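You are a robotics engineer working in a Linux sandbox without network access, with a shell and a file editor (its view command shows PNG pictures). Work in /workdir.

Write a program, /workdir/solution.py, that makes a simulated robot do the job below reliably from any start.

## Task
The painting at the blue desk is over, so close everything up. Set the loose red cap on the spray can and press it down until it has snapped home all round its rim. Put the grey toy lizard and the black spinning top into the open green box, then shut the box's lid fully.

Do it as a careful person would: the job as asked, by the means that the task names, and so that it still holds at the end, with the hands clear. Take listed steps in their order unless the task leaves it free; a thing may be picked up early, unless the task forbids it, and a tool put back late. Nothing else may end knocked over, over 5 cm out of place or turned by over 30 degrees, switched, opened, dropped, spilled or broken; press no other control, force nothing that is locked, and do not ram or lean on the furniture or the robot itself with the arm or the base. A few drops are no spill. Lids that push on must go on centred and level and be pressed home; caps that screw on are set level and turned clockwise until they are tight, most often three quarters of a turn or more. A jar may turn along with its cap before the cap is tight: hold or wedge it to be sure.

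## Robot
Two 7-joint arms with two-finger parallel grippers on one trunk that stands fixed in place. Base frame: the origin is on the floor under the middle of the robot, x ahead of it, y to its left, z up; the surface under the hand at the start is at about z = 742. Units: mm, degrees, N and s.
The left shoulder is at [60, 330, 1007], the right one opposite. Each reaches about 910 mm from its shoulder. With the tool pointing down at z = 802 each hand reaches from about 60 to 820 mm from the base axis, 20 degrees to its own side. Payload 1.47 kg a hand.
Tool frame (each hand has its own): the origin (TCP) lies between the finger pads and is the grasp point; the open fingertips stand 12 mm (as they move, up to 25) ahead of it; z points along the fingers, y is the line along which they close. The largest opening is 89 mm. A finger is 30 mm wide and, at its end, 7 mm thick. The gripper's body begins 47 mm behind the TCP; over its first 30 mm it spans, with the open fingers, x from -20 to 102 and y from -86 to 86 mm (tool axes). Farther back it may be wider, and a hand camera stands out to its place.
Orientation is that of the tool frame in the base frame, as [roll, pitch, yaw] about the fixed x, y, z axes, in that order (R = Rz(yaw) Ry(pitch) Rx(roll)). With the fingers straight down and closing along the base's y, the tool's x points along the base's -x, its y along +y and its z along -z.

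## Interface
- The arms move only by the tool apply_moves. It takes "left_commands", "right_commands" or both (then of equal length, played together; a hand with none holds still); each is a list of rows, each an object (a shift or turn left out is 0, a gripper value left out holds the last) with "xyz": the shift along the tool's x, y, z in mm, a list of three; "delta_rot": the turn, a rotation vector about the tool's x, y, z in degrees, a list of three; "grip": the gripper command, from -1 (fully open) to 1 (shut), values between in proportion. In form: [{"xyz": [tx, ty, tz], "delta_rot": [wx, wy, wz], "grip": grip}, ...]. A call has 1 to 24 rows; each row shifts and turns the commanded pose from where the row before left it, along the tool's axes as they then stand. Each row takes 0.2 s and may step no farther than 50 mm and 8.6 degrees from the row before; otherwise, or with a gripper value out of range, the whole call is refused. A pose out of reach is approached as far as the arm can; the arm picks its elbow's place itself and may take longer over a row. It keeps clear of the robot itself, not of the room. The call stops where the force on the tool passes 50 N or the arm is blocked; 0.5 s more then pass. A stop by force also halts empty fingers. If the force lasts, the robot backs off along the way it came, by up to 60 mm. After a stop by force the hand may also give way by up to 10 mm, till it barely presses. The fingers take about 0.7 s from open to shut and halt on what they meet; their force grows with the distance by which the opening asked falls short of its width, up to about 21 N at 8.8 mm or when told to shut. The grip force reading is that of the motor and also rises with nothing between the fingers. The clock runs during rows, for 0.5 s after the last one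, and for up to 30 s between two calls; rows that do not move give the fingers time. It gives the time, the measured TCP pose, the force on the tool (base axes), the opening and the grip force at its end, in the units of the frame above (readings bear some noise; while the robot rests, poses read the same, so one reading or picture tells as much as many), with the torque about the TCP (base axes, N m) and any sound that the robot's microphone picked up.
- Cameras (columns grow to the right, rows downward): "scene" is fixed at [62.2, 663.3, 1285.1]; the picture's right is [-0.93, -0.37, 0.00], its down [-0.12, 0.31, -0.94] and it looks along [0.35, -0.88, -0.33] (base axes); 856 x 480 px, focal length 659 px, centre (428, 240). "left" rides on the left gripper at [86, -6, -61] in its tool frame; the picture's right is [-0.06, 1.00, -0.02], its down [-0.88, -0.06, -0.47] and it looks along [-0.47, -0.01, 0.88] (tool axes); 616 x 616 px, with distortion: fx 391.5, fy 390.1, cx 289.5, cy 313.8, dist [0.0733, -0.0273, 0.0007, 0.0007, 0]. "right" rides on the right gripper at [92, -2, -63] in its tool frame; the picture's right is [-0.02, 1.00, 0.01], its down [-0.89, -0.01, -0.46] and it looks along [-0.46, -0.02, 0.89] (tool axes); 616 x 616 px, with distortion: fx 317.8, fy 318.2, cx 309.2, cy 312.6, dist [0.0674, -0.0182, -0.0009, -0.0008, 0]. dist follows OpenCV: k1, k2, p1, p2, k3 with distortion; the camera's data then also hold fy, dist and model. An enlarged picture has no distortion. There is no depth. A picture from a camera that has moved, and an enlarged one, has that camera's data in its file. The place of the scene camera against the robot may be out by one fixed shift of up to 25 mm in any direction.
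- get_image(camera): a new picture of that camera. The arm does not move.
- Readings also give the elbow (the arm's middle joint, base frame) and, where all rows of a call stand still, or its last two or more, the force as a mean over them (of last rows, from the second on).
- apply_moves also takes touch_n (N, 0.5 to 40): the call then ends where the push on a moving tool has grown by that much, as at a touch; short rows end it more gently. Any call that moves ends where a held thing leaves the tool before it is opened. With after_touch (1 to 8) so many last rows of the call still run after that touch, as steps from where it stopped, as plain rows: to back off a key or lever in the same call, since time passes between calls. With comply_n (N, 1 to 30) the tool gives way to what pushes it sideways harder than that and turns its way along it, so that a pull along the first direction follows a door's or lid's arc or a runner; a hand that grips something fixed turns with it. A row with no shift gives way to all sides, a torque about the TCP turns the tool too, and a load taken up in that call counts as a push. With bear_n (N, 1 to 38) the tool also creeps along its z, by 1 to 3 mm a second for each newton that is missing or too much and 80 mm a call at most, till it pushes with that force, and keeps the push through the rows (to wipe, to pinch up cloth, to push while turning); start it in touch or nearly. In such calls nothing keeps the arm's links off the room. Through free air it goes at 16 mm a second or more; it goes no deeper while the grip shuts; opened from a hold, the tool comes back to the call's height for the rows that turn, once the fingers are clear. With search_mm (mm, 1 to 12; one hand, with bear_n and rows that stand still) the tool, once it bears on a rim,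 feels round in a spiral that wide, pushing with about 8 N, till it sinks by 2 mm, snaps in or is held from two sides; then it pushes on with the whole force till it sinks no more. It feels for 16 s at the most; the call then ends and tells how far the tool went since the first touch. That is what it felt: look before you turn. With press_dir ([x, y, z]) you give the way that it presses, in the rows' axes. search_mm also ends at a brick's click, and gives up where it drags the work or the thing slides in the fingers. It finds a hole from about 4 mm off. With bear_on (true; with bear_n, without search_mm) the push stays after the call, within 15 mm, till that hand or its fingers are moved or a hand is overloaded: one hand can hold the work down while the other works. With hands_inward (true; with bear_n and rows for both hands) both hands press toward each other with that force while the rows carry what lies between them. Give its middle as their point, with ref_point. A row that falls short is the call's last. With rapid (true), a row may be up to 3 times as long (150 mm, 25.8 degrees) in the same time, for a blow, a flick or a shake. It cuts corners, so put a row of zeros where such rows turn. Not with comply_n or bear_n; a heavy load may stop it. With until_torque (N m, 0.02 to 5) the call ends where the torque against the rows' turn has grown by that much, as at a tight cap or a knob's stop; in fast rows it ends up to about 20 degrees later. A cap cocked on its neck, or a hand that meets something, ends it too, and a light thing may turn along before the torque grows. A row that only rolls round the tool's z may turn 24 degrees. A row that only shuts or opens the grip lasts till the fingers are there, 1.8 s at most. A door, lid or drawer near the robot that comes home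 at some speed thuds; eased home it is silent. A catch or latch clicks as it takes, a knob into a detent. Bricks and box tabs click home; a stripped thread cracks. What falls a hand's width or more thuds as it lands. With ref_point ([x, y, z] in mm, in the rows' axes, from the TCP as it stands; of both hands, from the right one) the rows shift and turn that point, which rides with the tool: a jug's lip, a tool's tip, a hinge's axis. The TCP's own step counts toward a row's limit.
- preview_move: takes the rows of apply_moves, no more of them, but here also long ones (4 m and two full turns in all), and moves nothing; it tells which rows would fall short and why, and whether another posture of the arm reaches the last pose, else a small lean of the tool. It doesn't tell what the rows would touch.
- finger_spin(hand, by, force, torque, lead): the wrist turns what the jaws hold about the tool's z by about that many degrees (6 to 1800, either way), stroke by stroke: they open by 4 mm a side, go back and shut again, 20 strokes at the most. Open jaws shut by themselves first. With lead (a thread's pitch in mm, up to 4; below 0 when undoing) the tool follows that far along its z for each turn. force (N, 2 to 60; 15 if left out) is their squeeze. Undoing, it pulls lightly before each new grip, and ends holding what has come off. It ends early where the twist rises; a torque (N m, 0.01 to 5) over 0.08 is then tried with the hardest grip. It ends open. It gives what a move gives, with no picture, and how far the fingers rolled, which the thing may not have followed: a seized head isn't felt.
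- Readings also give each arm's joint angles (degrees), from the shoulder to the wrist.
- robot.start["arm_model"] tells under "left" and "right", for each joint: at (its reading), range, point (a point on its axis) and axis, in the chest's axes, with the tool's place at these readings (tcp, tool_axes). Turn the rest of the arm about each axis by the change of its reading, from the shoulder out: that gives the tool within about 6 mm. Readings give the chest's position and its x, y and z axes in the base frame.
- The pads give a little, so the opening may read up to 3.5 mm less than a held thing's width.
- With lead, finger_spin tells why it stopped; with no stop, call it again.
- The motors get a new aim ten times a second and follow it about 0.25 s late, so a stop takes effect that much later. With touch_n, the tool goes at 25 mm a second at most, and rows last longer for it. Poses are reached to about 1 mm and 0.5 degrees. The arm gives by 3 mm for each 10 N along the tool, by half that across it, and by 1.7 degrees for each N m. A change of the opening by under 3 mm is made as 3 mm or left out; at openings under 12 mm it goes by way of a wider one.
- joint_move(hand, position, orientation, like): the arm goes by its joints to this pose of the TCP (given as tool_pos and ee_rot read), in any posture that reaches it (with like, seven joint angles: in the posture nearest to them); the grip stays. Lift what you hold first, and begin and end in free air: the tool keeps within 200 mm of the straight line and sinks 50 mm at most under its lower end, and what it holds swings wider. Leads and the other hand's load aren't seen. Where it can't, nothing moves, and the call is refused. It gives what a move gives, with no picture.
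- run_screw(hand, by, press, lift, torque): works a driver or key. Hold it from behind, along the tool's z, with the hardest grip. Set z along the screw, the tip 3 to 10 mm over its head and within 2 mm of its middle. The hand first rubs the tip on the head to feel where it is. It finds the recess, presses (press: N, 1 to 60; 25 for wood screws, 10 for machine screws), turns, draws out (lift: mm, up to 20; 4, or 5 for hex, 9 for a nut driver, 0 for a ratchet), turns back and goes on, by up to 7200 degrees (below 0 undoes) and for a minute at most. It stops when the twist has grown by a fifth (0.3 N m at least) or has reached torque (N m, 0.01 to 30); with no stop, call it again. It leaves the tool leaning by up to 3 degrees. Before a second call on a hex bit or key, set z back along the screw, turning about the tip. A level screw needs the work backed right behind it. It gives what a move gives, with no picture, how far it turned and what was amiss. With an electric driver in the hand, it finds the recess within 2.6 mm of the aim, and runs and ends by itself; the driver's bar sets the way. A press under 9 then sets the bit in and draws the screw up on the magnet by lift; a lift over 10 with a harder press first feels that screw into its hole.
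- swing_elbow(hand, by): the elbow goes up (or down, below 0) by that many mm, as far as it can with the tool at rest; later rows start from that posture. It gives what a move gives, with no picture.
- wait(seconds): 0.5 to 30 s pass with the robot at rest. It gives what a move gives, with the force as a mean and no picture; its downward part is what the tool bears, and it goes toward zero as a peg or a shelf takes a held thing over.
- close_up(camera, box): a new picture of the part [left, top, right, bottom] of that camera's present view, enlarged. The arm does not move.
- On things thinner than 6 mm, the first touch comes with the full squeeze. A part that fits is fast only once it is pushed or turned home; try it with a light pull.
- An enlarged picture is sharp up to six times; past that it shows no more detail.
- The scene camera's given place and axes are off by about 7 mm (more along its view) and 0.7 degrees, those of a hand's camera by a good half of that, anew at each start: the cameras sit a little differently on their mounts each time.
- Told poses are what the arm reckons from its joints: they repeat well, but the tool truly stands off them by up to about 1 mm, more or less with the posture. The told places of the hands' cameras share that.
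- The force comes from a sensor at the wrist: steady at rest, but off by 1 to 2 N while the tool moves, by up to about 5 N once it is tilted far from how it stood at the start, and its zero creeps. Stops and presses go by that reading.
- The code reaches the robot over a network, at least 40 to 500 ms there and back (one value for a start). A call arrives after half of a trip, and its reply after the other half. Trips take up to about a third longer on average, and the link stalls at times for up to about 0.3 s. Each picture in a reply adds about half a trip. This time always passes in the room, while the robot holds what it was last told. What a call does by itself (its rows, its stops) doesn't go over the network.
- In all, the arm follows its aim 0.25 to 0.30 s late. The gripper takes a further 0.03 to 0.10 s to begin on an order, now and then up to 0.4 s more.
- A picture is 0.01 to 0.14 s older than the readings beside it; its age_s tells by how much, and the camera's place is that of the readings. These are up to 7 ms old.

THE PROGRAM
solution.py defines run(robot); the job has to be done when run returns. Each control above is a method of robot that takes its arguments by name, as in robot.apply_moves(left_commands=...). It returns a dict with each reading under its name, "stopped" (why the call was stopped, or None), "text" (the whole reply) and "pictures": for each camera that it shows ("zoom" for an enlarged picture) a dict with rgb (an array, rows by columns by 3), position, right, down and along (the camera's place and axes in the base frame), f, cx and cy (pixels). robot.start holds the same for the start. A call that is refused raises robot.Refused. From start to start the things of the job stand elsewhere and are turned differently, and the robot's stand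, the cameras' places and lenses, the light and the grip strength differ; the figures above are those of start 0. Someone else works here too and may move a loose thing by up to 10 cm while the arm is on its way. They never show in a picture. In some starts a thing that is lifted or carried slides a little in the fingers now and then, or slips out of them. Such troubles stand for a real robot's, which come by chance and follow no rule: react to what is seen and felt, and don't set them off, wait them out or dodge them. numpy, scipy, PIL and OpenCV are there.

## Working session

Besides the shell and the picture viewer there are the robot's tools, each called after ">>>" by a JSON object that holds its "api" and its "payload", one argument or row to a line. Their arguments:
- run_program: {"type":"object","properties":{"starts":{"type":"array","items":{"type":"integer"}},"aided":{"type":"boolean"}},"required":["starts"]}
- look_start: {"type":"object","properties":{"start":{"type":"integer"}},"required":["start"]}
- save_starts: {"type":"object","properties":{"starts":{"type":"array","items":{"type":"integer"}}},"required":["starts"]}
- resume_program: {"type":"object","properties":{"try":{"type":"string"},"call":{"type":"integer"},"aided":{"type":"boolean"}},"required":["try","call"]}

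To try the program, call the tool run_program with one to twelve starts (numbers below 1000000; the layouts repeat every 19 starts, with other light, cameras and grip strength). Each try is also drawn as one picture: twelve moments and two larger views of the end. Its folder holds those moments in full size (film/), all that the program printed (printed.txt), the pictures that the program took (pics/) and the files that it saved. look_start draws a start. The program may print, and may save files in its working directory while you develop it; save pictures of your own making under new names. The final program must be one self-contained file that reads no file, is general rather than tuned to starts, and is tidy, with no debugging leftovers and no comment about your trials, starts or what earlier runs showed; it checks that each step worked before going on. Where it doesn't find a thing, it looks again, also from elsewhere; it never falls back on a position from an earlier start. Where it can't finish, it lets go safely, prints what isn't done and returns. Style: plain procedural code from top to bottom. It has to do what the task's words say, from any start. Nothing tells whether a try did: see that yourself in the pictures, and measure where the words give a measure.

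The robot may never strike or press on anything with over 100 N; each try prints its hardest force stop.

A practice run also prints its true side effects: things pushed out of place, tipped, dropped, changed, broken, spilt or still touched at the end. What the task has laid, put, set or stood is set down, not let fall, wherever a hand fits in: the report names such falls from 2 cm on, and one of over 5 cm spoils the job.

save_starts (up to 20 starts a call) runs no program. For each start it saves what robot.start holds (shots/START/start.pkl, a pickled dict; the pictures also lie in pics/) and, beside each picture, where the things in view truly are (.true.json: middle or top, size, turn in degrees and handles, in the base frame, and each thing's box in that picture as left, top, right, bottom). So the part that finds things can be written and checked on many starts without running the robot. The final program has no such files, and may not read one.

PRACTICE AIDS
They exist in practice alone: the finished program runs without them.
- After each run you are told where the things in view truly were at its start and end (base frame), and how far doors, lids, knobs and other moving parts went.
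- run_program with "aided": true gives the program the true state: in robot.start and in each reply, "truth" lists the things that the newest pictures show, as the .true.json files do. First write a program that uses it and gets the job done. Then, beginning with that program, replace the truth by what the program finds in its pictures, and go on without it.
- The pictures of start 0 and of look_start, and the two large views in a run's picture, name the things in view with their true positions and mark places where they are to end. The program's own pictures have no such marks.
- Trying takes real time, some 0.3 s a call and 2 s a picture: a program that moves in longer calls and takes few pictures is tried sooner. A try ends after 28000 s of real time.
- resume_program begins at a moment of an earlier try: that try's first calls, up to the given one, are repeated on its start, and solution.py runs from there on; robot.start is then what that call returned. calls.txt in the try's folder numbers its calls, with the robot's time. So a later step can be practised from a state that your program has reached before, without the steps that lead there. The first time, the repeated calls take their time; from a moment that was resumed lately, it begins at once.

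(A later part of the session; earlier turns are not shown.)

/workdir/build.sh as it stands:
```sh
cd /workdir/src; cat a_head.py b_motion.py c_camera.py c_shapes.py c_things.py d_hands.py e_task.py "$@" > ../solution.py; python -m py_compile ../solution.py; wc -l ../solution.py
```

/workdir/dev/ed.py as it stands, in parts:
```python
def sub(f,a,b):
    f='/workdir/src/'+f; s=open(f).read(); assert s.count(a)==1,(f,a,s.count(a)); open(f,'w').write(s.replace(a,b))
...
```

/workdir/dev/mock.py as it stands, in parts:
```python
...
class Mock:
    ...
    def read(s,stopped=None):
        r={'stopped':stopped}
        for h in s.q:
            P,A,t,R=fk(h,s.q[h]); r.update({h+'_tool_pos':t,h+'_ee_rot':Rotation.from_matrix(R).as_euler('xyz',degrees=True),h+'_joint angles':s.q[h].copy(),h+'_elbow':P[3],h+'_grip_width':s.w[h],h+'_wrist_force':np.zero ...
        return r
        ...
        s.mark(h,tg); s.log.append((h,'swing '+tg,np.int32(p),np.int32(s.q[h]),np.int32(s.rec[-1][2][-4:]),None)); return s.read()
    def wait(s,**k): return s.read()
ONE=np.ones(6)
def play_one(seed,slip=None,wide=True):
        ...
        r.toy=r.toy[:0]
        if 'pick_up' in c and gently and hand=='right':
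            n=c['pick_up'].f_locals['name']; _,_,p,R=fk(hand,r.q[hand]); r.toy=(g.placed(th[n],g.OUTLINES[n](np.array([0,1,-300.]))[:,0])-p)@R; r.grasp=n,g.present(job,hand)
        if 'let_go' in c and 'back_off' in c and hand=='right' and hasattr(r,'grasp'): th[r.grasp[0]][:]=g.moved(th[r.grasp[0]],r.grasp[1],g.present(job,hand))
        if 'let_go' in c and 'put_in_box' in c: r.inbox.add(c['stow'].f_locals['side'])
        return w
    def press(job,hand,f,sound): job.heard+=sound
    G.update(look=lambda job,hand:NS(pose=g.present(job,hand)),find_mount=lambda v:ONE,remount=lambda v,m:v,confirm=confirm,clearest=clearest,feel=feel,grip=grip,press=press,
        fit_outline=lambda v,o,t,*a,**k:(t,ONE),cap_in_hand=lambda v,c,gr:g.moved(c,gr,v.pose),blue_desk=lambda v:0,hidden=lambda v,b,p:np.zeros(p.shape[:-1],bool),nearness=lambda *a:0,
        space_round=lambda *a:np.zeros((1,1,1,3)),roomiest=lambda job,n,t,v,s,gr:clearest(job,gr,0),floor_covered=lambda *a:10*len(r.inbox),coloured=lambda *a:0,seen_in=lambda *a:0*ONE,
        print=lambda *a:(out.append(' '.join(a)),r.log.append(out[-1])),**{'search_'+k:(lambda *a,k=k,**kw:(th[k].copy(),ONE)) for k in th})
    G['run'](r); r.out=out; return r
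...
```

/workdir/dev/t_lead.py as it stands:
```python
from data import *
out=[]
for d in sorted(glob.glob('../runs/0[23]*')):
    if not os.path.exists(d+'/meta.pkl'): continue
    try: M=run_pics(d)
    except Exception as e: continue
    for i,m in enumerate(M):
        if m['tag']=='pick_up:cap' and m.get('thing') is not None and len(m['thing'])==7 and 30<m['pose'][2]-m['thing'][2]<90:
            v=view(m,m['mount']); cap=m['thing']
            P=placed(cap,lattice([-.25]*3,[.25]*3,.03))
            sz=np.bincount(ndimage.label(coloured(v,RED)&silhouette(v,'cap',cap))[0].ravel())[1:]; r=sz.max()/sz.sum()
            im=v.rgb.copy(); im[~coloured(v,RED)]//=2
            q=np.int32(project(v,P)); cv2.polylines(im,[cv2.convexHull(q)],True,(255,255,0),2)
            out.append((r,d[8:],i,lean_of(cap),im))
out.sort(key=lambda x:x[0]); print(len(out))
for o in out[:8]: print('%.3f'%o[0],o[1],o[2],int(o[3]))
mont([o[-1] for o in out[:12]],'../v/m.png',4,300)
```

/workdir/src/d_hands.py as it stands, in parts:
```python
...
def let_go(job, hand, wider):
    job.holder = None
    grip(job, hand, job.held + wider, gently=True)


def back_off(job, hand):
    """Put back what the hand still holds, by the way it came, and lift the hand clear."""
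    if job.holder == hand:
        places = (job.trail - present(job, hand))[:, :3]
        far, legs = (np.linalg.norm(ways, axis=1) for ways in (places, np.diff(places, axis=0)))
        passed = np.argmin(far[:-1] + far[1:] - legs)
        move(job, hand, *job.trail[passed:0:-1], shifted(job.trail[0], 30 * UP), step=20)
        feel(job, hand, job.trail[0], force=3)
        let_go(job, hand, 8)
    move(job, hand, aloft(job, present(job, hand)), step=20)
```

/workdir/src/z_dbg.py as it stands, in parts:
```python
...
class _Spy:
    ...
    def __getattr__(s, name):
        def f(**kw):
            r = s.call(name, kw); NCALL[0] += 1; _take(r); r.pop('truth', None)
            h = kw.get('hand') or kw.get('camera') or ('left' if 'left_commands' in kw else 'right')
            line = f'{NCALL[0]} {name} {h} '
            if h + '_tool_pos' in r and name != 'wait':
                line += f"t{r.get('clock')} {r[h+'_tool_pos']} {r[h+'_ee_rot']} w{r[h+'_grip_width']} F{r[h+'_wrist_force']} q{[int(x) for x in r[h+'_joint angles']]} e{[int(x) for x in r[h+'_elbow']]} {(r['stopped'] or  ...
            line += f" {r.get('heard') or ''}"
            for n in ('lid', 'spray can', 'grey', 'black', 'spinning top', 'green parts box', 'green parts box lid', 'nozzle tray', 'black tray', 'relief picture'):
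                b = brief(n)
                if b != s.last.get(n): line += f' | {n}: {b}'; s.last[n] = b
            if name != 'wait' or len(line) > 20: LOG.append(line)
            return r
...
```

```bash
cd /workdir/dev; export OMP_NUM_THREADS=1; python - <<'E'
from ed import *
sub('d_hands.py',"""        let_go(job, hand, 8)
""","""        let_go(job, hand, 8)
        job.failed.append(job.trail[0])
""")
E
sed -i 's/blue_desk=lambda v:0,/blue_desk=lambda v:0,cap_is_crossed=lambda *a:False,/; s/    def wait(s,\*\*k): return s.read()/    def wait(s,**k): return s.read()\n    def joint_move(s,hand,like,**k): s.q[hand]=np.array(like,float); return s.read()/' mock.py; H=l python mock.py 0 236; cd ..; bash build.sh; awk 'length>100' solution.py; python -m pyflakes solution.py 2>&1 | head -3; sed -n '/^def push_lead_aside/,/^# ----/p' solution.py
```

```text
l | back_off:175 | q7 3 (#210, 1/64)
l | cap_the_can:152 | q1 0 (#188, 3/236)
l | hand_cap_over:85<cap_the_can:145 | q1 2 (#188, 1/13) | q7 1 (#54, 4/13) | -swivel -110 (#54, 1/13)
l | hand_cap_over:98<cap_the_can:145 | q1 0 (#20, 1/13) | q3 0 (#20, 1/13) | q6 7 (#188, 1/13) | q7 3 (#188, 1/13)
l | pick_up:125<pick_up_cap:36<cap_the_can:140 | q1 1 (#188, 1/31) | q7 1 (#132, 4/31)
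l | pick_up:125<pick_up_cap:38<cap_the_can:140 | q7 0 (#56, 9/236)
l | pick_up:127<pick_up_cap:36<cap_the_can:140 | q1 2 (#188, 1/31) | q7 0 (#132, 5/31)
l | pick_up:127<pick_up_cap:38<cap_the_can:140 | q7 0 (#71, 15/236)
l | pick_up:136<pick_up_cap:36<cap_the_can:140 | q7 0 (#132, 4/31)
l | pick_up:136<pick_up_cap:38<cap_the_can:140 | q7 0 (#189, 9/236)
l | pick_up:139<pick_up_cap:36<cap_the_can:140 | q7 0 (#132, 4/31)
l | pick_up:139<pick_up_cap:38<cap_the_can:140 | q7 0 (#49, 17/236)
l | pick_up_cap:46<cap_the_can:140 | q7 0 (#189, 15/236)
l | press_cap_home:109<cap_the_can:151 | q1 0 (#188, 3/236) | q3 3 (#20, 1/236) | q6 3 (#188, 1/236)
l | press_cap_home:114<cap_the_can:151 | q1 0 (#20, 3/236)
l | press_cap_home:115<cap_the_can:151 | q1 0 (#20, 3/236)
l | press_cap_home:118<cap_the_can:151 | q1 1 (#188, 3/236)
l | press_cap_home:119<cap_the_can:151 | q1 0 (#188, 3/236)
l | set_cap_on_can:67<cap_the_can:142 | q7 0 (#189, 9/232)
l | travel:53<cap_the_can:131 | q1 0 (#188, 2/236) | q7 1 (#132, 5/236)
l | travel:53<pick_up:122<pick_up_cap:36<cap_the_can:140 | q1 3 (#188, 1/31) | q7 1 (#235, 4/31)
l | travel:53<pick_up:122<pick_up_cap:38<cap_the_can:140 | q7 0 (#56, 6/236)
235 Done: the can is capped, both toys are in the box, and its lid is shut [0, 1, 2, 3, 4, 5]
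1 Not done: putting the spinning top into the box; shutting the box [233]
37 cap_the_can: shoved [3, 7, 16, 17, 22, 23]
1 cap_the_can: the fingers do not get round the cap [235]
1 cap_the_can: the right hand cannot reach  [235]
1 cap_the_can: the way down to the cap is blocked [132]
34 cap_the_can: what was held has slipped from the fingers [3, 12, 20, 22, 32, 33]
60 stow: shoved [0, 1, 2, 13, 14, 20]
74 stow: what was held has slipped from the fingers [2, 3, 8, 11, 12, 18]
rows 708.7372881355932
1197 ../solution.py
python3.13: No module named pyflakes
def push_lead_aside(job, cap):
    """Come down anew on the side where the cap first stood, and push with the back of a finger."""
    here = present(job, 'left')
    aside = np.r_[(job.cap_place - cap[:3])[:2], 0]
    aside = unit(aside) * min(np.linalg.norm(aside), 75)
    way = [120 * UP, 120 * UP + aside, 15 * UP + aside, 15 * UP]
    if feel(job, 'left', *(shifted(here, shift) for shift in way), step=8) > 6:
        raise Trouble('what lies across the cap does not give way')


def pick_up(job, hand, name, thing, views, grasp, width, spread, mount=None):
    """Come down round a thing, looking again on the way, and take hold of it.
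    Give the thing as the close views show it."""
    job.failed.append(grasp)  # till it has worked
    opening = max(width + PLAY[name], 25)
    grip(job, hand, opening)
    travel(job, hand, aloft(job, shifted(grasp, [-35, 0, 0])))
    if hand == 'right':
        tuck_elbow(job)
    feel(job, hand, aloft(job, grasp), step=8)
    for height in (105, 45):
        if feel(job, hand, shifted(grasp, height * UP), step=8) > 6:
            raise Trouble(f'the way down to the {name} is blocked')
        views = views + [confirm(job, hand, name, thing)]
        grasp_on_thing = relative(thing, grasp[:3])
        thing, _ = fit_outline(views, OUTLINES[name], thing, spread, mount, tries=12)
        grasp = np.r_[placed(thing, grasp_on_thing), grasp[3:]]
    under_lead = name == 'cap' and job.attempt > 0 and cap_is_crossed(views[-1], thing)
    if under_lead:
        push_lead_aside(job, thing)
    move(job, hand, at_height(grasp, present(job, hand)[2] + 1), exact=True)

    beyond = 5 if name == 'lizard' else 0  # it is so flat that the fingers feel for the desk
    if feel(job, hand, shifted(grasp, -beyond * UP), force=3, step=3) > beyond + 4.5:
        raise Trouble(f'the fingers do not get round the {name}')
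    view = confirm(job, hand, name, thing)
    if under_lead and cap_is_crossed(view, thing):
        raise Trouble('something lies across the cap')

    job.held = grip(job, hand, width - 12, gently=True)
    if abs(job.held - width) > 4.5:
        grip(job, hand, opening, gently=True)
        raise Trouble(f'the fingers have missed the {name}')
    job.failed.pop()
    job.holder, job.trail = hand, [present(job, hand)]
    return thing


def carry(job, hand, *poses, exact=False):
    """Move calmly with a thing in the hand, and remember the way."""
    job.trail += poses
    move(job, hand, *poses, step=20, exact=exact)


def let_go(job, hand, wider):
    job.holder = None
    grip(job, hand, job.held + wider, gently=True)


def back_off(job, hand):
    """Put back what the hand still holds, by the way it came, and lift the hand clear."""
    if job.holder == hand:
        places = (job.trail - present(job, hand))[:, :3]
        far, legs = (np.linalg.norm(ways, axis=1) for ways in (places, np.diff(places, axis=0)))
        passed = np.argmin(far[:-1] + far[1:] - legs)
        move(job, hand, *job.trail[passed:0:-1], shifted(job.trail[0], 30 * UP), step=20)
        feel(job, hand, job.trail[0], force=3)
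        let_go(job, hand, 8)
        job.failed.append(job.trail[0])
    move(job, hand, aloft(job, present(job, hand)), step=20)


# ---------------------------------------------------------------- the cap
```

```bash
cd /workdir/dev; export OMP_NUM_THREADS=1; sed -i 's/r=sz.max()\/sz.sum()/r=(sz.max(initial=0)+1e-9)\/(sz.sum()+1e-9)/' t_lead.py; python t_lead.py; cd ..; bash build.sh; grep -c _Spy solution.py
```

```text
104
0.530 023_start24 16 180
0.566 038_start63 7 89
0.566 034_start63 23 89
0.567 037_start63 7 90
0.952 024_start32 16 1
0.989 020_start20 34 180
1.000 020_start20 7 0
1.000 020_start22 7 0
1197 ../solution.py
0
```

>>> {"api": "run_program", "payload": {
  "starts": [70,71,72,73,74,75,76,77,78,79]
}}

```text
start 70: the program ran to its end; ended at 714 s after 486 calls; force stops 0; side effects: none; picture: runs/041_start70/film.png
truly, at the start (base frame, mm): spray can middle [316.0, 50.0, 831.0], turned -105.0 degrees; toy lizard middle [655.0, -416.0, 742.0], turned -88.0 degrees; green parts box inside top [376.0, -121.0, 740.0], turned -89.0 degrees; spinning top middle [621.0, -267.0, 763.0], turned 30.0 degrees; green parts box lid middle [427.0, -120.0, 911.0], turned to 112.0 degrees (shut 0.0, open 112.0); spool feeder lid middle [649.0, 41.0, 929.0], turned to -0.0 degrees (shut 0.0, open 72.0); lid middle [422.0, 153.0, 764.0], turned -56.0 degrees; filament spool middle [661.0, 85.0, 860.0], turned -1.0 degrees; model tower middle [538.0, -468.0, 770.0], turned -91.0 degrees; gantry lead middle [493.0, 285.0, 817.0]; filament spool middle [659.0, -3.0, 860.0], turned -1.0 degrees; spool feeder dry button middle [500.0, -152.0, 772.0], slid to -0.0 (shut 0.0, open 3.0); green parts box middle [373.0, -121.0, 796.0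], turned -89.0 degrees; filament spool middle [664.0, 173.0, 860.0], turned 178.0 degrees; toy lizard middle [579.0, -394.0, 742.0], turned -31.0 degrees; filament spool middle [657.0, -91.0, 860.0], turned -1.0 degrees
truly, at the end (base frame, mm): spray can middle [319.0, 50.0, 831.0], turned -105.0 degrees; green parts box inside top [376.0, -121.0, 740.0], turned -89.0 degrees; green parts box lid middle [376.0, -121.0, 841.0], turned to -0.0 degrees (shut 0.0, open 112.0); lid middle [319.0, 50.0, 919.0], turned -57.0 degrees; green parts box middle [374.0, -121.0, 796.0], turned -89.0 degrees; spool feeder dry button middle [500.0, -152.0, 772.0], slid to -0.0 (shut 0.0, open 3.0); gantry lead middle [493.0, 285.0, 817.0]; open printer preheat button middle [365.0, 311.0, 763.0], slid to -0.0 (shut 0.0, open 3.0); open printer stop button middle [366.0, 339.0, 763.0], slid to -0.0 (shut 0.0, open 3.0); open printer start button middle [367.0, 367.0, 763.0], slid to -0.0 (shut 0.0, open 3.0); filament spool middle [657.0, -91.0, 860.0], turned -1.0 degrees; open printer next file button middle [367.0, 395.0, 763.0], slid to -0.0 (shut 0.0, open 3.0); spool feeder lid middle [649.0, 41.0, 929.0], turned to -0.0 degrees (shut 0.0, open 72.0); filament spool middle [659.0, -3.0, 860.0], turned -1.0 degrees; open printer power switch middle [369.0, 467.0, 773.0], turned to 50.0 degrees (shut 0.0, open 50.0); filament tube middle [592.0, 535.0, 1162.0]
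truly, parts that move: green parts box lid turns from 0 (shut) to 112 (open) degrees: 112 at the start, -0 to 112 on the way, -0 at the end; spool feeder lid turns from 0 (shut) to 72 (open) degrees: -0 at the start, -0 to -0 on the way, -0 at the end; spool feeder dry button slides from 0 (shut) to 3 (open) mm: -0 at the start, -0 to -0 on the way, -0 at the end; open printer preheat button slides from 0 (shut) to 3 (open) mm: -0 at the start, -0 to -0 on the way, -0 at the end; open printer stop button slides from 0 (shut) to 3 (open) mm: -0 at the start, -0 to -0 on the way, -0 at the end; open printer start button slides from 0 (shut) to 3 (open) mm: -0 at the start, -0 to -0 on the way, -0 at the end; open printer next file button slides from 0 (shut) to 3 (open) mm: -0 at the start, -0 to -0 on the way, -0 at the end; open printer power switch turns from 0 (shut) to 50 (open) degrees: 50 at the start, 50 to 50 on the way, 50 at the end
stow: the lizard is not where it should be
stow: the lizard is not where it should be
stow: the lizard is not where it should be
Done: the can is capped, both toys are in the box, and its lid is shut.

start 71: the program ran to its end; ended at 568 s after 366 calls; force stops 0; side effects: none; picture: runs/041_start71/film.png
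truly, at the start (base frame, mm): spray can middle [374.0, 219.0, 830.0], turned -70.0 degrees; toy lizard middle [790.0, -313.0, 752.0], turned -64.0 degrees; green parts box inside top [469.0, -55.0, 751.0], turned -78.0 degrees; spinning top middle [759.0, -176.0, 773.0], turned -49.0 degrees; green parts box lid middle [515.0, -45.0, 921.0], turned to 108.4 degrees (shut 0.0, open 112.0); model tower middle [662.0, -376.0, 780.0], turned -109.0 degrees; model tower middle [633.0, -466.0, 780.0], turned -29.0 degrees; model tree middle [688.0, -435.0, 784.0], turned -69.0 degrees; black tray middle [667.0, -428.0, 773.0], turned -109.0 degrees; lid middle [517.0, 198.0, 771.0], turned -56.0 degrees; toy lizard middle [711.0, -309.0, 752.0], turned -24.0 degrees; gantry lead middle [534.0, 356.0, 827.0]; spool feeder dry button middle [602.0, -79.0, 782.0], slid to -0.0 (shut 0.0, open 3.0); brass nozzle middle [748.0, -225.0, 755.0], turned -92.0 degrees; open printer preheat button middle [409.0, 363.0, 773.0], slid to -0.0 (shut 0.0, open 3.0); spool feeder lid middle [725.0, 131.0, 939.0], turned to -0.0 degrees (shut 0.0, open 72.0)
truly, at the end (base frame, mm): spray can middle [377.0, 218.0, 830.0], turned -69.0 degrees; green parts box inside top [470.0, -55.0, 751.0], turned -78.0 degrees; green parts box lid middle [470.0, -55.0, 850.0], turned to -0.0 degrees (shut 0.0, open 112.0); lid middle [377.0, 218.0, 907.0], turned -55.0 degrees; green parts box middle [468.0, -55.0, 806.0], turned -78.0 degrees; spool feeder dry button middle [602.0, -79.0, 782.0], slid to -0.0 (shut 0.0, open 3.0); open printer preheat button middle [409.0, 363.0, 773.0], slid to -0.0 (shut 0.0, open 3.0); open printer stop button middle [406.0, 391.0, 773.0], slid to -0.0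 (shut 0.0, open 3.0); gantry lead middle [534.0, 356.0, 827.0]; filament spool middle [750.0, 2.0, 870.0], turned 6.0 degrees; open printer start button middle [403.0, 419.0, 773.0], slid to -0.0 (shut 0.0, open 3.0); spool feeder lid middle [725.0, 131.0, 939.0], turned to -0.0 degrees (shut 0.0, open 72.0); open printer next file button middle [400.0, 447.0, 773.0], slid to -0.0 (shut 0.0, open 3.0); filament spool middle [741.0, 89.0, 870.0], turned 6.0 degrees; open printer power switch middle [393.0, 519.0, 783.0], turned to 50.0 degrees (shut 0.0, open 50.0); spool feeder middle [725.0, 123.0, 811.0], turned -84.0 degrees
truly, parts that move: green parts box lid turns from 0 (shut) to 112 (open) degrees: 108.4 at the start, -0 to 108.4 on the way, -0 at the end; spool feeder dry button slides from 0 (shut) to 3 (open) mm: -0 at the start, -0 to -0 on the way, -0 at the end; open printer preheat button slides from 0 (shut) to 3 (open) mm: -0 at the start, -0 to -0 on the way, -0 at the end; spool feeder lid turns from 0 (shut) to 72 (open) degrees: -0 at the start, -0 to -0 on the way, -0 at the end; open printer stop button slides from 0 (shut) to 3 (open) mm: -0 at the start, -0 to -0 on the way, -0 at the end; open printer start button slides from 0 (shut) to 3 (open) mm: -0 at the start, -0 to -0 on the way, -0 at the end; open printer next file button slides from 0 (shut) to 3 (open) mm: -0 at the start, -0 to -0 on the way, -0 at the end; open printer power switch turns from 0 (shut) to 50 (open) degrees: 50 at the start, 50 to 50 on the way, 50 at the end
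stow: so wide a grip does not fit into the box: the toy has to be taken anew
Done: the can is capped, both toys are in the box, and its lid is shut.

start 72: the program ran to its end; ended at 509 s after 325 calls; force stops 0; side effects: none; picture: runs/041_start72/film.png
truly, at the start (base frame, mm): spray can middle [300.0, 23.0, 843.0], turned -101.0 degrees; toy lizard middle [619.0, -439.0, 760.0], turned -88.0 degrees; green parts box inside top [356.0, -110.0, 758.0], turned -87.0 degrees; spinning top middle [633.0, -304.0, 781.0], turned -123.0 degrees; green parts box lid middle [402.0, -108.0, 927.0], turned to 108.2 degrees (shut 0.0, open 112.0); spool feeder lid middle [648.0, 12.0, 947.0], turned to -0.0 degrees (shut 0.0, open 72.0); lid middle [372.0, 201.0, 780.0], turned -107.0 degrees; gantry lead middle [517.0, 263.0, 834.0]; filament spool middle [664.0, 55.0, 877.0], turned -6.0 degrees; model tower middle [468.0, -463.0, 787.0], turned -118.0 degrees; spool feeder dry button middle [484.0, -168.0, 789.0], slid to -0.0 (shut 0.0, open 3.0); filament spool middle [655.0, -32.0, 877.0], turned -6.0 degrees; filament spool middle [673.0, 143.0, 877.0], turned 173.0 degrees; green parts box middle [353.0, -110.0, 813.0], turned -87.0 degrees; filament spool middle [645.0, -120.0, 877.0], turned -6.0 degrees; toy lizard middle [543.0, -416.0, 760.0], turned -36.0 degrees
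truly, at the end (base frame, mm): spray can middle [303.0, 22.0, 843.0], turned -101.0 degrees; green parts box inside top [356.0, -110.0, 758.0], turned -87.0 degrees; green parts box lid middle [356.0, -110.0, 857.0], turned to -0.0 degrees (shut 0.0, open 112.0); lid middle [303.0, 22.0, 926.0], turned -106.0 degrees; green parts box middle [354.0, -110.0, 813.0], turned -87.0 degrees; spool feeder dry button middle [484.0, -168.0, 789.0], slid to -0.0 (shut 0.0, open 3.0); open printer preheat button middle [387.0, 304.0, 780.0], slid to -0.0 (shut 0.0, open 3.0); open printer stop button middle [390.0, 332.0, 780.0], slid to -0.0 (shut 0.0, open 3.0); gantry lead middle [517.0, 263.0, 834.0]; open printer start button middle [393.0, 360.0, 780.0], slid to -0.0 (shut 0.0, open 3.0); open printer next file button middle [395.0, 388.0, 780.0], slid to -0.0 (shut 0.0, open 3.0); open printer power switch middle [403.0, 460.0, 791.0], turned to 50.0 degrees (shut 0.0, open 50.0); spool feeder lid middle [648.0, 12.0, 947.0], turned to -0.0 degrees (shut 0.0, open 72.0); filament spool middle [645.0, -120.0, 877.0], turned -6.0 degrees; filament spool middle [655.0, -32.0, 877.0], turned -6.0 degrees; open printer gantry middle [640.0, 493.0, 1003.0], slid to -0.0 (shut -112.0, open 100.0)
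truly, parts that move: green parts box lid turns from 0 (shut) to 112 (open) degrees: 108.2 at the start, -0 to 108.2 on the way, -0 at the end; spool feeder lid turns from 0 (shut) to 72 (open) degrees: -0 at the start, -0 to -0 on the way, -0 at the end; spool feeder dry button slides from 0 (shut) to 3 (open) mm: -0 at the start, -0 to -0 on the way, -0 at the end; open printer preheat button slides from 0 (shut) to 3 (open) mm: -0 at the start, -0 to -0 on the way, -0 at the end; open printer power switch turns from 0 (shut) to 50 (open) degrees: 50 at the start, 50 to 50 on the way, 50 at the end; open printer stop button slides from 0 (shut) to 3 (open) mm: -0 at the start, -0 to -0 on the way, -0 at the end; open printer start button slides from 0 (shut) to 3 (open) mm: -0 at the start, -0 to -0 on the way, -0 at the end; open printer next file button slides from 0 (shut) to 3 (open) mm: -0 at the start, -0 to -0 on the way, -0 at the end
Done: the can is capped, both toys are in the box, and its lid is shut.

start 73: the program ran to its end; ended at 972 s after 565 calls; force stops 0; side effects: none; picture: runs/041_start73/film.png
truly, at the start (base frame, mm): spray can middle [310.0, 155.0, 845.0], turned -83.0 degrees; toy lizard middle [730.0, -378.0, 758.0], turned -83.0 degrees; green parts box inside top [427.0, -107.0, 756.0], turned -87.0 degrees; spinning top middle [738.0, -240.0, 779.0], turned 23.0 degrees; green parts box lid middle [477.0, -105.0, 925.0], turned to 112.0 degrees (shut 0.0, open 112.0); spool feeder lid middle [688.0, 74.0, 945.0], turned to -0.0 degrees (shut 0.0, open 72.0); lid middle [424.0, 156.0, 779.0], turned -121.0 degrees; green parts box middle [425.0, -107.0, 811.0], turned -87.0 degrees; gantry lead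 middle [514.0, 303.0, 832.0]; filament spool middle [696.0, 120.0, 875.0], turned 3.0 degrees; filament spool middle [701.0, 32.0, 875.0], turned 3.0 degrees; filament spool middle [691.0, 207.0, 875.0], turned -178.0 degrees; filament spool middle [706.0, -56.0, 875.0], turned 3.0 degrees
truly, at the end (base frame, mm): spray can middle [311.0, 155.0, 845.0], turned -84.0 degrees; green parts box inside top [428.0, -106.0, 756.0], turned -87.0 degrees; spinning top middle [432.0, -135.0, 779.0], turned -17.0 degrees; green parts box lid middle [428.0, -106.0, 855.0], turned to -0.0 degrees (shut 0.0, open 112.0); lid middle [311.0, 155.0, 932.0], turned -173.0 degrees; green parts box middle [426.0, -107.0, 811.0], turned -87.0 degrees; spool feeder dry button middle [555.0, -130.0, 787.0], slid to -0.0 (shut 0.0, open 3.0); open printer preheat button middle [383.0, 321.0, 778.0], slid to -0.0 (shut 0.0, open 3.0); gantry lead middle [514.0, 303.0, 832.0]; open printer stop button middle [381.0, 349.0, 778.0], slid to -0.0 (shut 0.0, open 3.0); open printer start button middle [379.0, 377.0, 778.0], slid to -0.0 (shut 0.0, open 3.0); open printer next file button middle [378.0, 405.0, 778.0], slid to -0.0 (shut 0.0, open 3.0); filament spool middle [706.0, -56.0, 875.0], turned 3.0 degrees; spool feeder lid middle [688.0, 74.0, 945.0], turned to -0.0 degrees (shut 0.0, open 72.0); open printer power switch middle [373.0, 476.0, 789.0], turned to 50.0 degrees (shut 0.0, open 50.0); filament spool middle [701.0, 32.0, 875.0], turned 3.0 degrees
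truly, parts that move: green parts box lid turns from 0 (shut) to 112 (open) degrees: 112 at the start, -0 to 112 on the way, -0 at the end; spool feeder lid turns from 0 (shut) to 72 (open) degrees: -0 at the start, -0 to -0 on the way, -0 at the end; open printer preheat button slides from 0 (shut) to 3 (open) mm: -0 at the start, -0 to -0 on the way, -0 at the end; open printer stop button slides from 0 (shut) to 3 (open) mm: -0 at the start, -0 to -0 on the way, -0 at the end; open printer start button slides from 0 (shut) to 3 (open) mm: -0 at the start, -0 to -0 on the way, -0 at the end; open printer power switch turns from 0 (shut) to 50 (open) degrees: 50 at the start, 50 to 50 on the way, 50 at the end; open printer next file button slides from 0 (shut) to 3 (open) mm: -0 at the start, -0 to -0 on the way, -0 at the end; open printer gantry slides from -112 (shut) to 100 (open) mm: -0 at the start, -0 to -0 on the way, -0 at the end
cap_the_can: what was held has slipped from the fingers
stow: the fingers do not get round the lizard
stow: the lizard is not where it should be
stow: the lizard is not where it should be
stow: so wide a grip does not fit into the box: the toy has to be taken anew
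Done: the can is capped, both toys are in the box, and its lid is shut.

start 74: the program ran to its end; ended at 674 s after 426 calls; force stops 0; side effects: none; picture: runs/041_start74/film.png
truly, at the start (base frame, mm): spray can middle [262.0, 127.0, 840.0], turned 8.0 degrees; toy lizard middle [642.0, -393.0, 755.0], turned -71.0 degrees; green parts box inside top [350.0, -100.0, 753.0], turned -93.0 degrees; spinning top middle [641.0, -241.0, 776.0], turned -155.0 degrees; green parts box lid middle [402.0, -103.0, 927.0], turned to 112.0 degrees (shut 0.0, open 112.0); spool feeder lid middle [615.0, 63.0, 942.0], turned to -0.0 degrees (shut 0.0, open 72.0); filament spool middle [629.0, -68.0, 872.0], turned 1.0 degrees; filament spool middle [626.0, 108.0, 872.0], turned 1.0 degrees; lid middle [403.0, 185.0, 775.0], turned -69.0 degrees; gantry lead middle [448.0, 300.0, 829.0]; filament spool middle [624.0, 196.0, 872.0], turned -180.0 degrees; filament spool middle [627.0, 20.0, 872.0], turned 1.0 degrees; spool feeder dry button middle [475.0, -136.0, 784.0], slid to -0.0 (shut 0.0, open 3.0); green parts box middle [347.0, -100.0, 810.0], turned -93.0 degrees; spool feeder middle [614.0, 55.0, 813.0], turned -89.0 degrees; model tower middle [525.0, -449.0, 782.0], turned -89.0 degrees
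truly, at the end (base frame, mm): spray can middle [264.0, 127.0, 840.0], turned 8.0 degrees; green parts box inside top [352.0, -99.0, 753.0], turned -93.0 degrees; green parts box lid middle [352.0, -99.0, 855.0], turned to -0.0 degrees (shut 0.0, open 112.0); lid middle [264.0, 127.0, 925.0], turned -70.0 degrees; green parts box middle [349.0, -99.0, 810.0], turned -93.0 degrees; gantry lead middle [448.0, 300.0, 829.0]; spool feeder dry button middle [475.0, -136.0, 784.0], slid to -0.0 (shut 0.0, open 3.0); open printer preheat button middle [320.0, 321.0, 775.0], slid to -0.0 (shut 0.0, open 3.0); open printer stop button middle [319.0, 349.0, 775.0], slid to -0.0 (shut 0.0, open 3.0); open printer start button middle [319.0, 377.0, 775.0], slid to -0.0 (shut 0.0, open 3.0); open printer next file button middle [318.0, 405.0, 775.0], slid to -0.0 (shut 0.0, open 3.0); filament spool middle [629.0, -68.0, 872.0], turned 1.0 degrees; spool feeder lid middle [615.0, 63.0, 942.0], turned to -0.0 degrees (shut 0.0, open 72.0); open printer gantry middle [548.0, 540.0, 997.0], slid to -0.0 (shut -112.0, open 100.0); filament tube middle [536.0, 555.0, 1174.0]; open printer power switch middle [316.0, 477.0, 785.0], turned to 50.0 degrees (shut 0.0, open 50.0)
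truly, parts that move: green parts box lid turns from 0 (shut) to 112 (open) degrees: 112 at the start, -0 to 112 on the way, -0 at the end; spool feeder lid turns from 0 (shut) to 72 (open) degrees: -0 at the start, -0 to -0 on the way, -0 at the end; spool feeder dry button slides from 0 (shut) to 3 (open) mm: -0 at the start, -0 to -0 on the way, -0 at the end; open printer preheat button slides from 0 (shut) to 3 (open) mm: -0 at the start, -0 to -0 on the way, -0 at the end; open printer stop button slides from 0 (shut) to 3 (open) mm: -0 at the start, -0 to -0 on the way, -0 at the end; open printer start button slides from 0 (shut) to 3 (open) mm: -0 at the start, -0 to -0 on the way, -0 at the end; open printer next file button slides from 0 (shut) to 3 (open) mm: -0 at the start, -0 to -0 on the way, -0 at the end; open printer gantry slides from -112 (shut) to 100 (open) mm: -0 at the start, -0 to -0 on the way, -0 at the end
stow: so wide a grip does not fit into the box: the toy has to be taken anew
stow: the lizard is not where it should be
Done: the can is capped, both toys are in the box, and its lid is shut.

start 75: the program ran to its end; ended at 1556 s after 743 calls; force stops 0; side effects: none; picture: runs/041_start75/film.png
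truly, at the start (base frame, mm): spray can middle [315.0, 164.0, 839.0], turned 138.0 degrees; toy lizard middle [656.0, -469.0, 759.0], turned -86.0 degrees; green parts box inside top [378.0, -165.0, 758.0], turned -96.0 degrees; spinning top middle [658.0, -324.0, 780.0], turned -41.0 degrees; green parts box lid middle [428.0, -170.0, 934.0], turned to 109.2 degrees (shut 0.0, open 112.0); spool feeder lid middle [654.0, -12.0, 946.0], turned to -0.0 degrees (shut 0.0, open 72.0); lid middle [406.0, 86.0, 778.0], turned -67.0 degrees; gantry lead middle [502.0, 235.0, 834.0]; filament spool middle [667.0, 32.0, 877.0], turned -3.0 degrees; filament spool middle [671.0, 120.0, 877.0], turned 176.0 degrees; filament spool middle [663.0, -56.0, 877.0], turned -3.0 degrees; green parts box middle [376.0, -165.0, 815.0], turned -96.0 degrees; open printer preheat button middle [376.0, 264.0, 780.0], slid to -0.0 (shut 0.0, open 3.0); spool feeder dry button middle [501.0, -202.0, 789.0], slid to -0.0 (shut 0.0, open 3.0); filament spool middle [659.0, -144.0, 877.0], turned -3.0 degrees; open printer stop button middle [377.0, 292.0, 780.0], slid to -0.0 (shut 0.0, open 3.0)
truly, at the end (base frame, mm): spray can middle [316.0, 162.0, 839.0], turned 138.0 degrees; toy lizard middle [371.0, -159.0, 763.0], turned -158.0 degrees; spinning top middle [371.0, -295.0, 772.0], turned -97.0 degrees; green parts box lid middle [428.0, -170.0, 934.0], turned to 109.2 degrees (shut 0.0, open 112.0); lid middle [316.0, 162.0, 918.0], turned -67.0 degrees; green parts box middle [376.0, -165.0, 815.0], turned -96.0 degrees; spool feeder dry button middle [501.0, -202.0, 789.0], slid to -0.0 (shut 0.0, open 3.0); open printer stop button middle [377.0, 292.0, 780.0], slid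 to -0.0 (shut 0.0, open 3.0); open printer start button middle [378.0, 320.0, 780.0], slid to -0.0 (shut 0.0, open 3.0); open printer preheat button middle [376.0, 264.0, 780.0], slid to -0.0 (shut 0.0, open 3.0); gantry lead middle [502.0, 235.0, 834.0]; open printer next file button middle [379.0, 348.0, 780.0], slid to -0.0 (shut 0.0, open 3.0); open printer power switch middle [382.0, 420.0, 790.0], turned to 50.0 degrees (shut 0.0, open 50.0); open printer gantry middle [617.0, 468.0, 1002.0], slid to -0.0 (shut -112.0, open 100.0); filament spool middle [659.0, -144.0, 877.0], turned -3.0 degrees; black tray middle [494.0, -556.0, 778.0], turned -131.0 degrees
truly, parts that move: green parts box lid turns from 0 (shut) to 112 (open) degrees: 109.2 at the start, 109.2 to 109.2 on the way, 109.2 at the end; spool feeder lid turns from 0 (shut) to 72 (open) degrees: -0 at the start, -0 to -0 on the way, -0 at the end; open printer preheat button slides from 0 (shut) to 3 (open) mm: -0 at the start, -0 to -0 on the way, -0 at the end; spool feeder dry button slides from 0 (shut) to 3 (open) mm: -0 at the start, -0 to -0 on the way, -0 at the end; open printer stop button slides from 0 (shut) to 3 (open) mm: -0 at the start, -0 to -0 on the way, -0 at the end; open printer start button slides from 0 (shut) to 3 (open) mm: -0 at the start, -0 to -0 on the way, -0 at the end; open printer next file button slides from 0 (shut) to 3 (open) mm: -0 at the start, -0 to -0 on the way, -0 at the end; open printer power switch turns from 0 (shut) to 50 (open) degrees: 50 at the start, 50 to 50 on the way, 50 at the end
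stow: the right hand cannot reach [ 345. -169.  928.]
stow: the right hand cannot reach [ 343. -170.  926.]
stow: the top is not found
stow: the top is not found
stow: the top is not where it should be
stow: the top is not found
stow: the top is not found
stow: the right hand cannot reach [ 339. -169.  909.]
stow: the right hand cannot reach [ 340. -169.  906.]
stow: the right hand cannot reach [ 339. -169.  908.]
Not done: putting the spinning top into the box; shutting the box

start 76: the program ran to its end; ended at 583 s after 328 calls; force stops 0; side effects: none; picture: runs/041_start76/film.png
truly, at the start (base frame, mm): spray can middle [459.0, 45.0, 828.0], turned 94.0 degrees; toy lizard middle [676.0, -421.0, 747.0], turned -72.0 degrees; green parts box inside top [395.0, -129.0, 745.0], turned -93.0 degrees; spinning top middle [667.0, -259.0, 768.0], turned -53.0 degrees; green parts box lid middle [446.0, -132.0, 917.0], turned to 112.0 degrees (shut 0.0, open 112.0); green parts box middle [393.0, -129.0, 801.0], turned -93.0 degrees; spool feeder lid middle [674.0, 38.0, 934.0], turned to -0.0 degrees (shut 0.0, open 72.0); lid middle [453.0, 137.0, 766.0], turned -96.0 degrees; gantry lead middle [521.0, 281.0, 821.0]; filament spool middle [686.0, 83.0, 864.0], turned -2.0 degrees; model tower middle [560.0, -472.0, 774.0], turned -92.0 degrees; filament spool middle [684.0, -5.0, 864.0], turned -2.0 degrees; filament spool middle [688.0, 171.0, 864.0], turned 177.0 degrees; toy lizard middle [602.0, -396.0, 747.0], turned -32.0 degrees
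truly, at the end (base frame, mm): spray can middle [460.0, 44.0, 828.0], turned 94.0 degrees; green parts box inside top [397.0, -129.0, 745.0], turned -93.0 degrees; green parts box lid middle [397.0, -129.0, 846.0], turned to -0.0 degrees (shut 0.0, open 112.0); lid middle [460.0, 44.0, 908.0], turned -96.0 degrees; green parts box middle [394.0, -129.0, 801.0], turned -93.0 degrees; spool feeder dry button middle [524.0, -154.0, 776.0], slid to -0.0 (shut 0.0, open 3.0); open printer preheat button middle [390.0, 310.0, 767.0], slid to -0.0 (shut 0.0, open 3.0); open printer stop button middle [391.0, 338.0, 767.0], slid to -0.0 (shut 0.0, open 3.0); gantry lead middle [521.0, 281.0, 821.0]; open printer start button middle [392.0, 366.0, 767.0], slid to -0.0 (shut 0.0, open 3.0); filament spool middle [681.0, -93.0, 864.0], turned -2.0 degrees; spool feeder lid middle [674.0, 38.0, 934.0], turned to -0.0 degrees (shut 0.0, open 72.0); filament spool middle [684.0, -5.0, 864.0], turned -2.0 degrees; open printer gantry middle [628.0, 518.0, 990.0], slid to -0.0 (shut -112.0, open 100.0); spool feeder middle [672.0, 30.0, 805.0], turned -92.0 degrees; filament spool middle [686.0, 83.0, 864.0], turned -2.0 degrees
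truly, parts that move: green parts box lid turns from 0 (shut) to 112 (open) degrees: 112 at the start, -0 to 112 on the way, -0 at the end; spool feeder lid turns from 0 (shut) to 72 (open) degrees: -0 at the start, -0 to -0 on the way, -0 at the end; open printer preheat button slides from 0 (shut) to 3 (open) mm: -0 at the start, -0 to -0 on the way, -0 at the end; open printer stop button slides from 0 (shut) to 3 (open) mm: -0 at the start, -0 to -0 on the way, -0 at the end; spool feeder dry button slides from 0 (shut) to 3 (open) mm: -0 at the start, -0 to -0 on the way, -0 at the end; open printer start button slides from 0 (shut) to 3 (open) mm: -0 at the start, -0 to -0 on the way, -0 at the end; open printer gantry slides from -112 (shut) to 100 (open) mm: -0 at the start, -0 to -0 on the way, -0 at the end; open printer power switch turns from 0 (shut) to 50 (open) degrees: 50 at the start, 50 to 50 on the way, 50 at the end
Done: the can is capped, both toys are in the box, and its lid is shut.

start 77: the program ran to its end; ended at 534 s after 329 calls; force stops 0; side effects: none; picture: runs/041_start77/film.png
truly, at the start (base frame, mm): spray can middle [358.0, -69.0, 825.0], turned -87.0 degrees; toy lizard middle [711.0, -522.0, 748.0], turned -86.0 degrees; green parts box inside top [433.0, -200.0, 746.0], turned -82.0 degrees; spinning top middle [704.0, -377.0, 769.0], turned 136.0 degrees; green parts box lid middle [482.0, -194.0, 914.0], turned to 112.0 degrees (shut 0.0, open 112.0); lid middle [463.0, 42.0, 766.0], turned -64.0 degrees; gantry lead middle [568.0, 185.0, 822.0]; open printer preheat button middle [442.0, 215.0, 768.0], slid to -0.0 (shut 0.0, open 3.0); spool feeder lid middle [718.0, -64.0, 935.0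], turned to -0.0 degrees (shut 0.0, open 72.0); green parts box middle [430.0, -200.0, 800.0], turned -82.0 degrees; open printer stop button middle [444.0, 243.0, 768.0], slid to -0.0 (shut 0.0, open 3.0); model tower middle [589.0, -569.0, 775.0], turned -93.0 degrees; open printer start button middle [445.0, 271.0, 768.0], slid to -0.0 (shut 0.0, open 3.0); filament spool middle [731.0, -20.0, 865.0], turned -3.0 degrees; filament spool middle [736.0, 68.0, 865.0], turned 176.0 degrees; spool feeder dry button middle [563.0, -252.0, 777.0], slid to -0.0 (shut 0.0, open 3.0)
truly, at the end (base frame, mm): spray can middle [359.0, -70.0, 825.0], turned -88.0 degrees; green parts box inside top [436.0, -200.0, 746.0], turned -82.0 degrees; green parts box lid middle [436.0, -200.0, 844.0], turned to -0.0 degrees (shut 0.0, open 112.0); lid middle [359.0, -70.0, 902.0], turned -65.0 degrees; green parts box middle [433.0, -201.0, 800.0], turned -82.0 degrees; spool feeder dry button middle [563.0, -252.0, 777.0], slid to -0.0 (shut 0.0, open 3.0); open printer power switch middle [451.0, 371.0, 778.0], turned to 50.0 degrees (shut 0.0, open 50.0); open printer next file button middle [447.0, 299.0, 768.0], slid to -0.0 (shut 0.0, open 3.0); open printer start button middle [445.0, 271.0, 768.0], slid to -0.0 (shut 0.0, open 3.0); open printer stop button middle [444.0, 243.0, 768.0], slid to -0.0 (shut 0.0, open 3.0); spool feeder lid middle [718.0, -64.0, 935.0], turned to -0.0 degrees (shut 0.0, open 72.0); filament spool middle [722.0, -196.0, 865.0], turned -3.0 degrees; open printer preheat button middle [442.0, 215.0, 768.0], slid to -0.0 (shut 0.0, open 3.0); filament spool middle [726.0, -108.0, 865.0], turned -3.0 degrees; gantry lead middle [568.0, 185.0,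 822.0]; spool feeder middle [716.0, -72.0, 806.0], turned -93.0 degrees
truly, parts that move: green parts box lid turns from 0 (shut) to 112 (open) degrees: 112 at the start, -0 to 112 on the way, -0 at the end; open printer preheat button slides from 0 (shut) to 3 (open) mm: -0 at the start, -0 to -0 on the way, -0 at the end; spool feeder lid turns from 0 (shut) to 72 (open) degrees: -0 at the start, -0 to -0 on the way, -0 at the end; open printer stop button slides from 0 (shut) to 3 (open) mm: -0 at the start, -0 to -0 on the way, -0 at the end; open printer start button slides from 0 (shut) to 3 (open) mm: -0 at the start, -0 to -0 on the way, -0 at the end; spool feeder dry button slides from 0 (shut) to 3 (open) mm: -0 at the start, -0 to -0 on the way, -0 at the end; open printer next file button slides from 0 (shut) to 3 (open) mm: -0 at the start, -0 to -0 on the way, -0 at the end; open printer power switch turns from 0 (shut) to 50 (open) degrees: 50 at the start, 50 to 50 on the way, 50 at the end
Done: the can is capped, both toys are in the box, and its lid is shut.

start 78: the program ran to its end; ended at 514 s after 314 calls; force stops 0; side effects: none; picture: runs/041_start78/film.png
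truly, at the start (base frame, mm): spray can middle [298.0, 222.0, 839.0], turned 134.0 degrees; toy lizard middle [653.0, -417.0, 757.0], turned -87.0 degrees; green parts box inside top [369.0, -122.0, 755.0], turned -98.0 degrees; spinning top middle [654.0, -272.0, 778.0], turned -153.0 degrees; green parts box lid middle [419.0, -129.0, 923.0], turned to 112.0 degrees (shut 0.0, open 112.0); spool feeder lid middle [642.0, 39.0, 944.0], turned to -0.0 degrees (shut 0.0, open 72.0); filament spool middle [649.0, -92.0, 874.0], turned -2.0 degrees; spool feeder dry button middle [492.0, -153.0, 786.0], slid to -0.0 (shut 0.0, open 3.0); lid middle [375.0, 170.0, 777.0], turned -59.0 degrees; gantry lead middle [481.0, 287.0, 832.0]; green parts box middle [367.0, -122.0, 810.0], turned -98.0 degrees; filament spool middle [654.0, 84.0, 874.0], turned -2.0 degrees; filament spool middle [657.0, 172.0, 874.0], turned 177.0 degrees; filament spool middle [652.0, -4.0, 874.0], turned -2.0 degrees; nozzle tray middle [649.0, -303.0, 765.0], turned -101.0 degrees; toy lizard middle [570.0, -396.0, 757.0], turned -32.0 degrees
truly, at the end (base frame, mm): spray can middle [299.0, 221.0, 839.0], turned 135.0 degrees; green parts box lid middle [370.0, -122.0, 854.0], turned to -0.0 degrees (shut 0.0, open 112.0); lid middle [299.0, 221.0, 921.0], turned -52.0 degrees; green parts box middle [368.0, -121.0, 810.0], turned -98.0 degrees; spool feeder dry button middle [492.0, -153.0, 786.0], slid to -0.0 (shut 0.0, open 3.0); gantry lead middle [481.0, 287.0, 832.0]; open printer preheat button middle [359.0, 311.0, 777.0], slid to -0.0 (shut 0.0, open 3.0); open printer stop button middle [360.0, 339.0, 777.0], slid to -0.0 (shut 0.0, open 3.0); open printer start button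 middle [360.0, 367.0, 777.0], slid to -0.0 (shut 0.0, open 3.0); open printer next file button middle [361.0, 395.0, 777.0], slid to -0.0 (shut 0.0, open 3.0); filament spool middle [649.0, -92.0, 874.0], turned -2.0 degrees; spool feeder lid middle [642.0, 39.0, 944.0], turned to -0.0 degrees (shut 0.0, open 72.0); open printer power switch middle [363.0, 467.0, 788.0], turned to 50.0 degrees (shut 0.0, open 50.0); filament spool middle [652.0, -4.0, 874.0], turned -2.0 degrees; spool feeder middle [640.0, 31.0, 815.0], turned -92.0 degrees; filament spool middle [654.0, 84.0, 874.0], turned -2.0 degrees
truly, parts that move: green parts box lid turns from 0 (shut) to 112 (open) degrees: 112 at the start, -0 to 112 on the way, -0 at the end; spool feeder lid turns from 0 (shut) to 72 (open) degrees: -0 at the start, -0 to -0 on the way, -0 at the end; spool feeder dry button slides from 0 (shut) to 3 (open) mm: -0 at the start, -0 to -0 on the way, -0 at the end; open printer preheat button slides from 0 (shut) to 3 (open) mm: -0 at the start, -0 to -0 on the way, -0 at the end; open printer stop button slides from 0 (shut) to 3 (open) mm: -0 at the start, -0 to -0 on the way, -0 at the end; open printer power switch turns from 0 (shut) to 50 (open) degrees: 50 at the start, 50 to 50 on the way, 50 at the end; open printer start button slides from 0 (shut) to 3 (open) mm: -0 at the start, -0 to -0 on the way, -0 at the end; open printer next file button slides from 0 (shut) to 3 (open) mm: -0 at the start, -0 to -0 on the way, -0 at the end
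Done: the can is capped, both toys are in the box, and its lid is shut.

start 79: the program ran to its end; ended at 676 s after 449 calls; force stops 0; side effects: none; picture: runs/041_start79/film.png
truly, at the start (base frame, mm): spray can middle [386.0, 51.0, 828.0], turned -16.0 degrees; toy lizard middle [690.0, -372.0, 746.0], turned -81.0 degrees; green parts box inside top [383.0, -106.0, 744.0], turned -94.0 degrees; spinning top middle [653.0, -213.0, 767.0], turned 104.0 degrees; green parts box lid middle [436.0, -110.0, 922.0], turned to 112.0 degrees (shut 0.0, open 112.0); spool feeder lid middle [643.0, 87.0, 933.0], turned to -0.0 degrees (shut 0.0, open 72.0); model tower middle [523.0, -432.0, 773.0], turned -80.0 degrees; filament spool middle [657.0, 45.0, 863.0], turned 3.0 degrees; filament spool middle [652.0, 133.0, 863.0], turned 3.0 degrees; green parts box middle [380.0, -105.0, 802.0], turned -94.0 degrees; spool feeder dry button middle [511.0, -117.0, 775.0], slid to -0.0 (shut 0.0, open 3.0); filament spool middle [662.0, -43.0, 863.0], turned 3.0 degrees; filament spool middle [647.0, 220.0, 863.0], turned -178.0 degrees; toy lizard middle [609.0, -352.0, 746.0], turned -27.0 degrees; model tree middle [575.0, -473.0, 777.0], turned -40.0 degrees; black tray middle [553.0, -477.0, 766.0], turned -80.0 degrees
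truly, at the end (base frame, mm): spray can middle [388.0, 51.0, 828.0], turned -17.0 degrees; toy lizard middle [387.0, -90.0, 750.0], turned -172.0 degrees; green parts box inside top [384.0, -106.0, 744.0], turned -94.0 degrees; spinning top middle [386.0, -136.0, 767.0], turned 6.0 degrees; green parts box lid middle [384.0, -106.0, 849.0], turned to -0.0 degrees (shut 0.0, open 112.0); lid middle [388.0, 51.0, 911.0], turned -69.0 degrees; green parts box middle [381.0, -105.0, 802.0], turned -94.0 degrees; spool feeder dry button middle [511.0, -117.0, 775.0], slid to -0.0 (shut 0.0, open 3.0); gantry lead middle [462.0, 321.0, 820.0]; open printer preheat button middle [338.0, 334.0, 766.0], slid to -0.0 (shut 0.0, open 3.0); open printer stop button middle [337.0, 362.0, 766.0], slid to -0.0 (shut 0.0, open 3.0); open printer start button middle [335.0, 390.0, 766.0], slid to -0.0 (shut 0.0, open 3.0); open printer next file button middle [333.0, 418.0, 766.0], slid to -0.0 (shut 0.0, open 3.0); filament spool middle [662.0, -43.0, 863.0], turned 3.0 degrees; spool feeder lid middle [643.0, 87.0, 933.0], turned to -0.0 degrees (shut 0.0, open 72.0); open printer power switch middle [329.0, 490.0, 777.0], turned to 50.0 degrees (shut 0.0, open 50.0)
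truly, parts that move: green parts box lid turns from 0 (shut) to 112 (open) degrees: 112 at the start, -0 to 112 on the way, -0 at the end; spool feeder lid turns from 0 (shut) to 72 (open) degrees: -0 at the start, -0 to -0 on the way, -0 at the end; spool feeder dry button slides from 0 (shut) to 3 (open) mm: -0 at the start, -0 to -0 on the way, -0 at the end; open printer preheat button slides from 0 (shut) to 3 (open) mm: -0 at the start, -0 to -0 on the way, -0 at the end; open printer stop button slides from 0 (shut) to 3 (open) mm: -0 at the start, -0 to -0 on the way, -0 at the end; open printer start button slides from 0 (shut) to 3 (open) mm: -0 at the start, -0 to -0 on the way, -0 at the end; open printer next file button slides from 0 (shut) to 3 (open) mm: -0 at the start, -0 to -0 on the way, -0 at the end; open printer power switch turns from 0 (shut) to 50 (open) degrees: 50 at the start, 50 to 50 on the way, 50 at the end
stow: the lizard is not where it should be
stow: so wide a grip does not fit into the box: the toy has to be taken anew
stow: what was held has slipped from the fingers
Done: the can is capped, both toys are in the box, and its lid is shut.
```

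```bash
cd /workdir; cp -r src dev/src_041; cp solution.py dev/solution_041.py; python - <<'E'
s=open('src/z_dbg.py').read()
s=s.replace("""            line += f" {r.get('heard') or ''}"
""","""            line += f" {r.get('heard') or ''}"
            if name in ('apply_moves', 'swing_elbow'): line += ' '.join(l[:260] for l in r['text'].split('\\n') if not l.startswith(('left_', 'right_', 'chest', 'clock', 'stop', 'heard')))
""")
open('src/z_dbg.py','w').write(s)
E
bash build.sh z_dbg.py
```

```text
1297 ../solution.py
```

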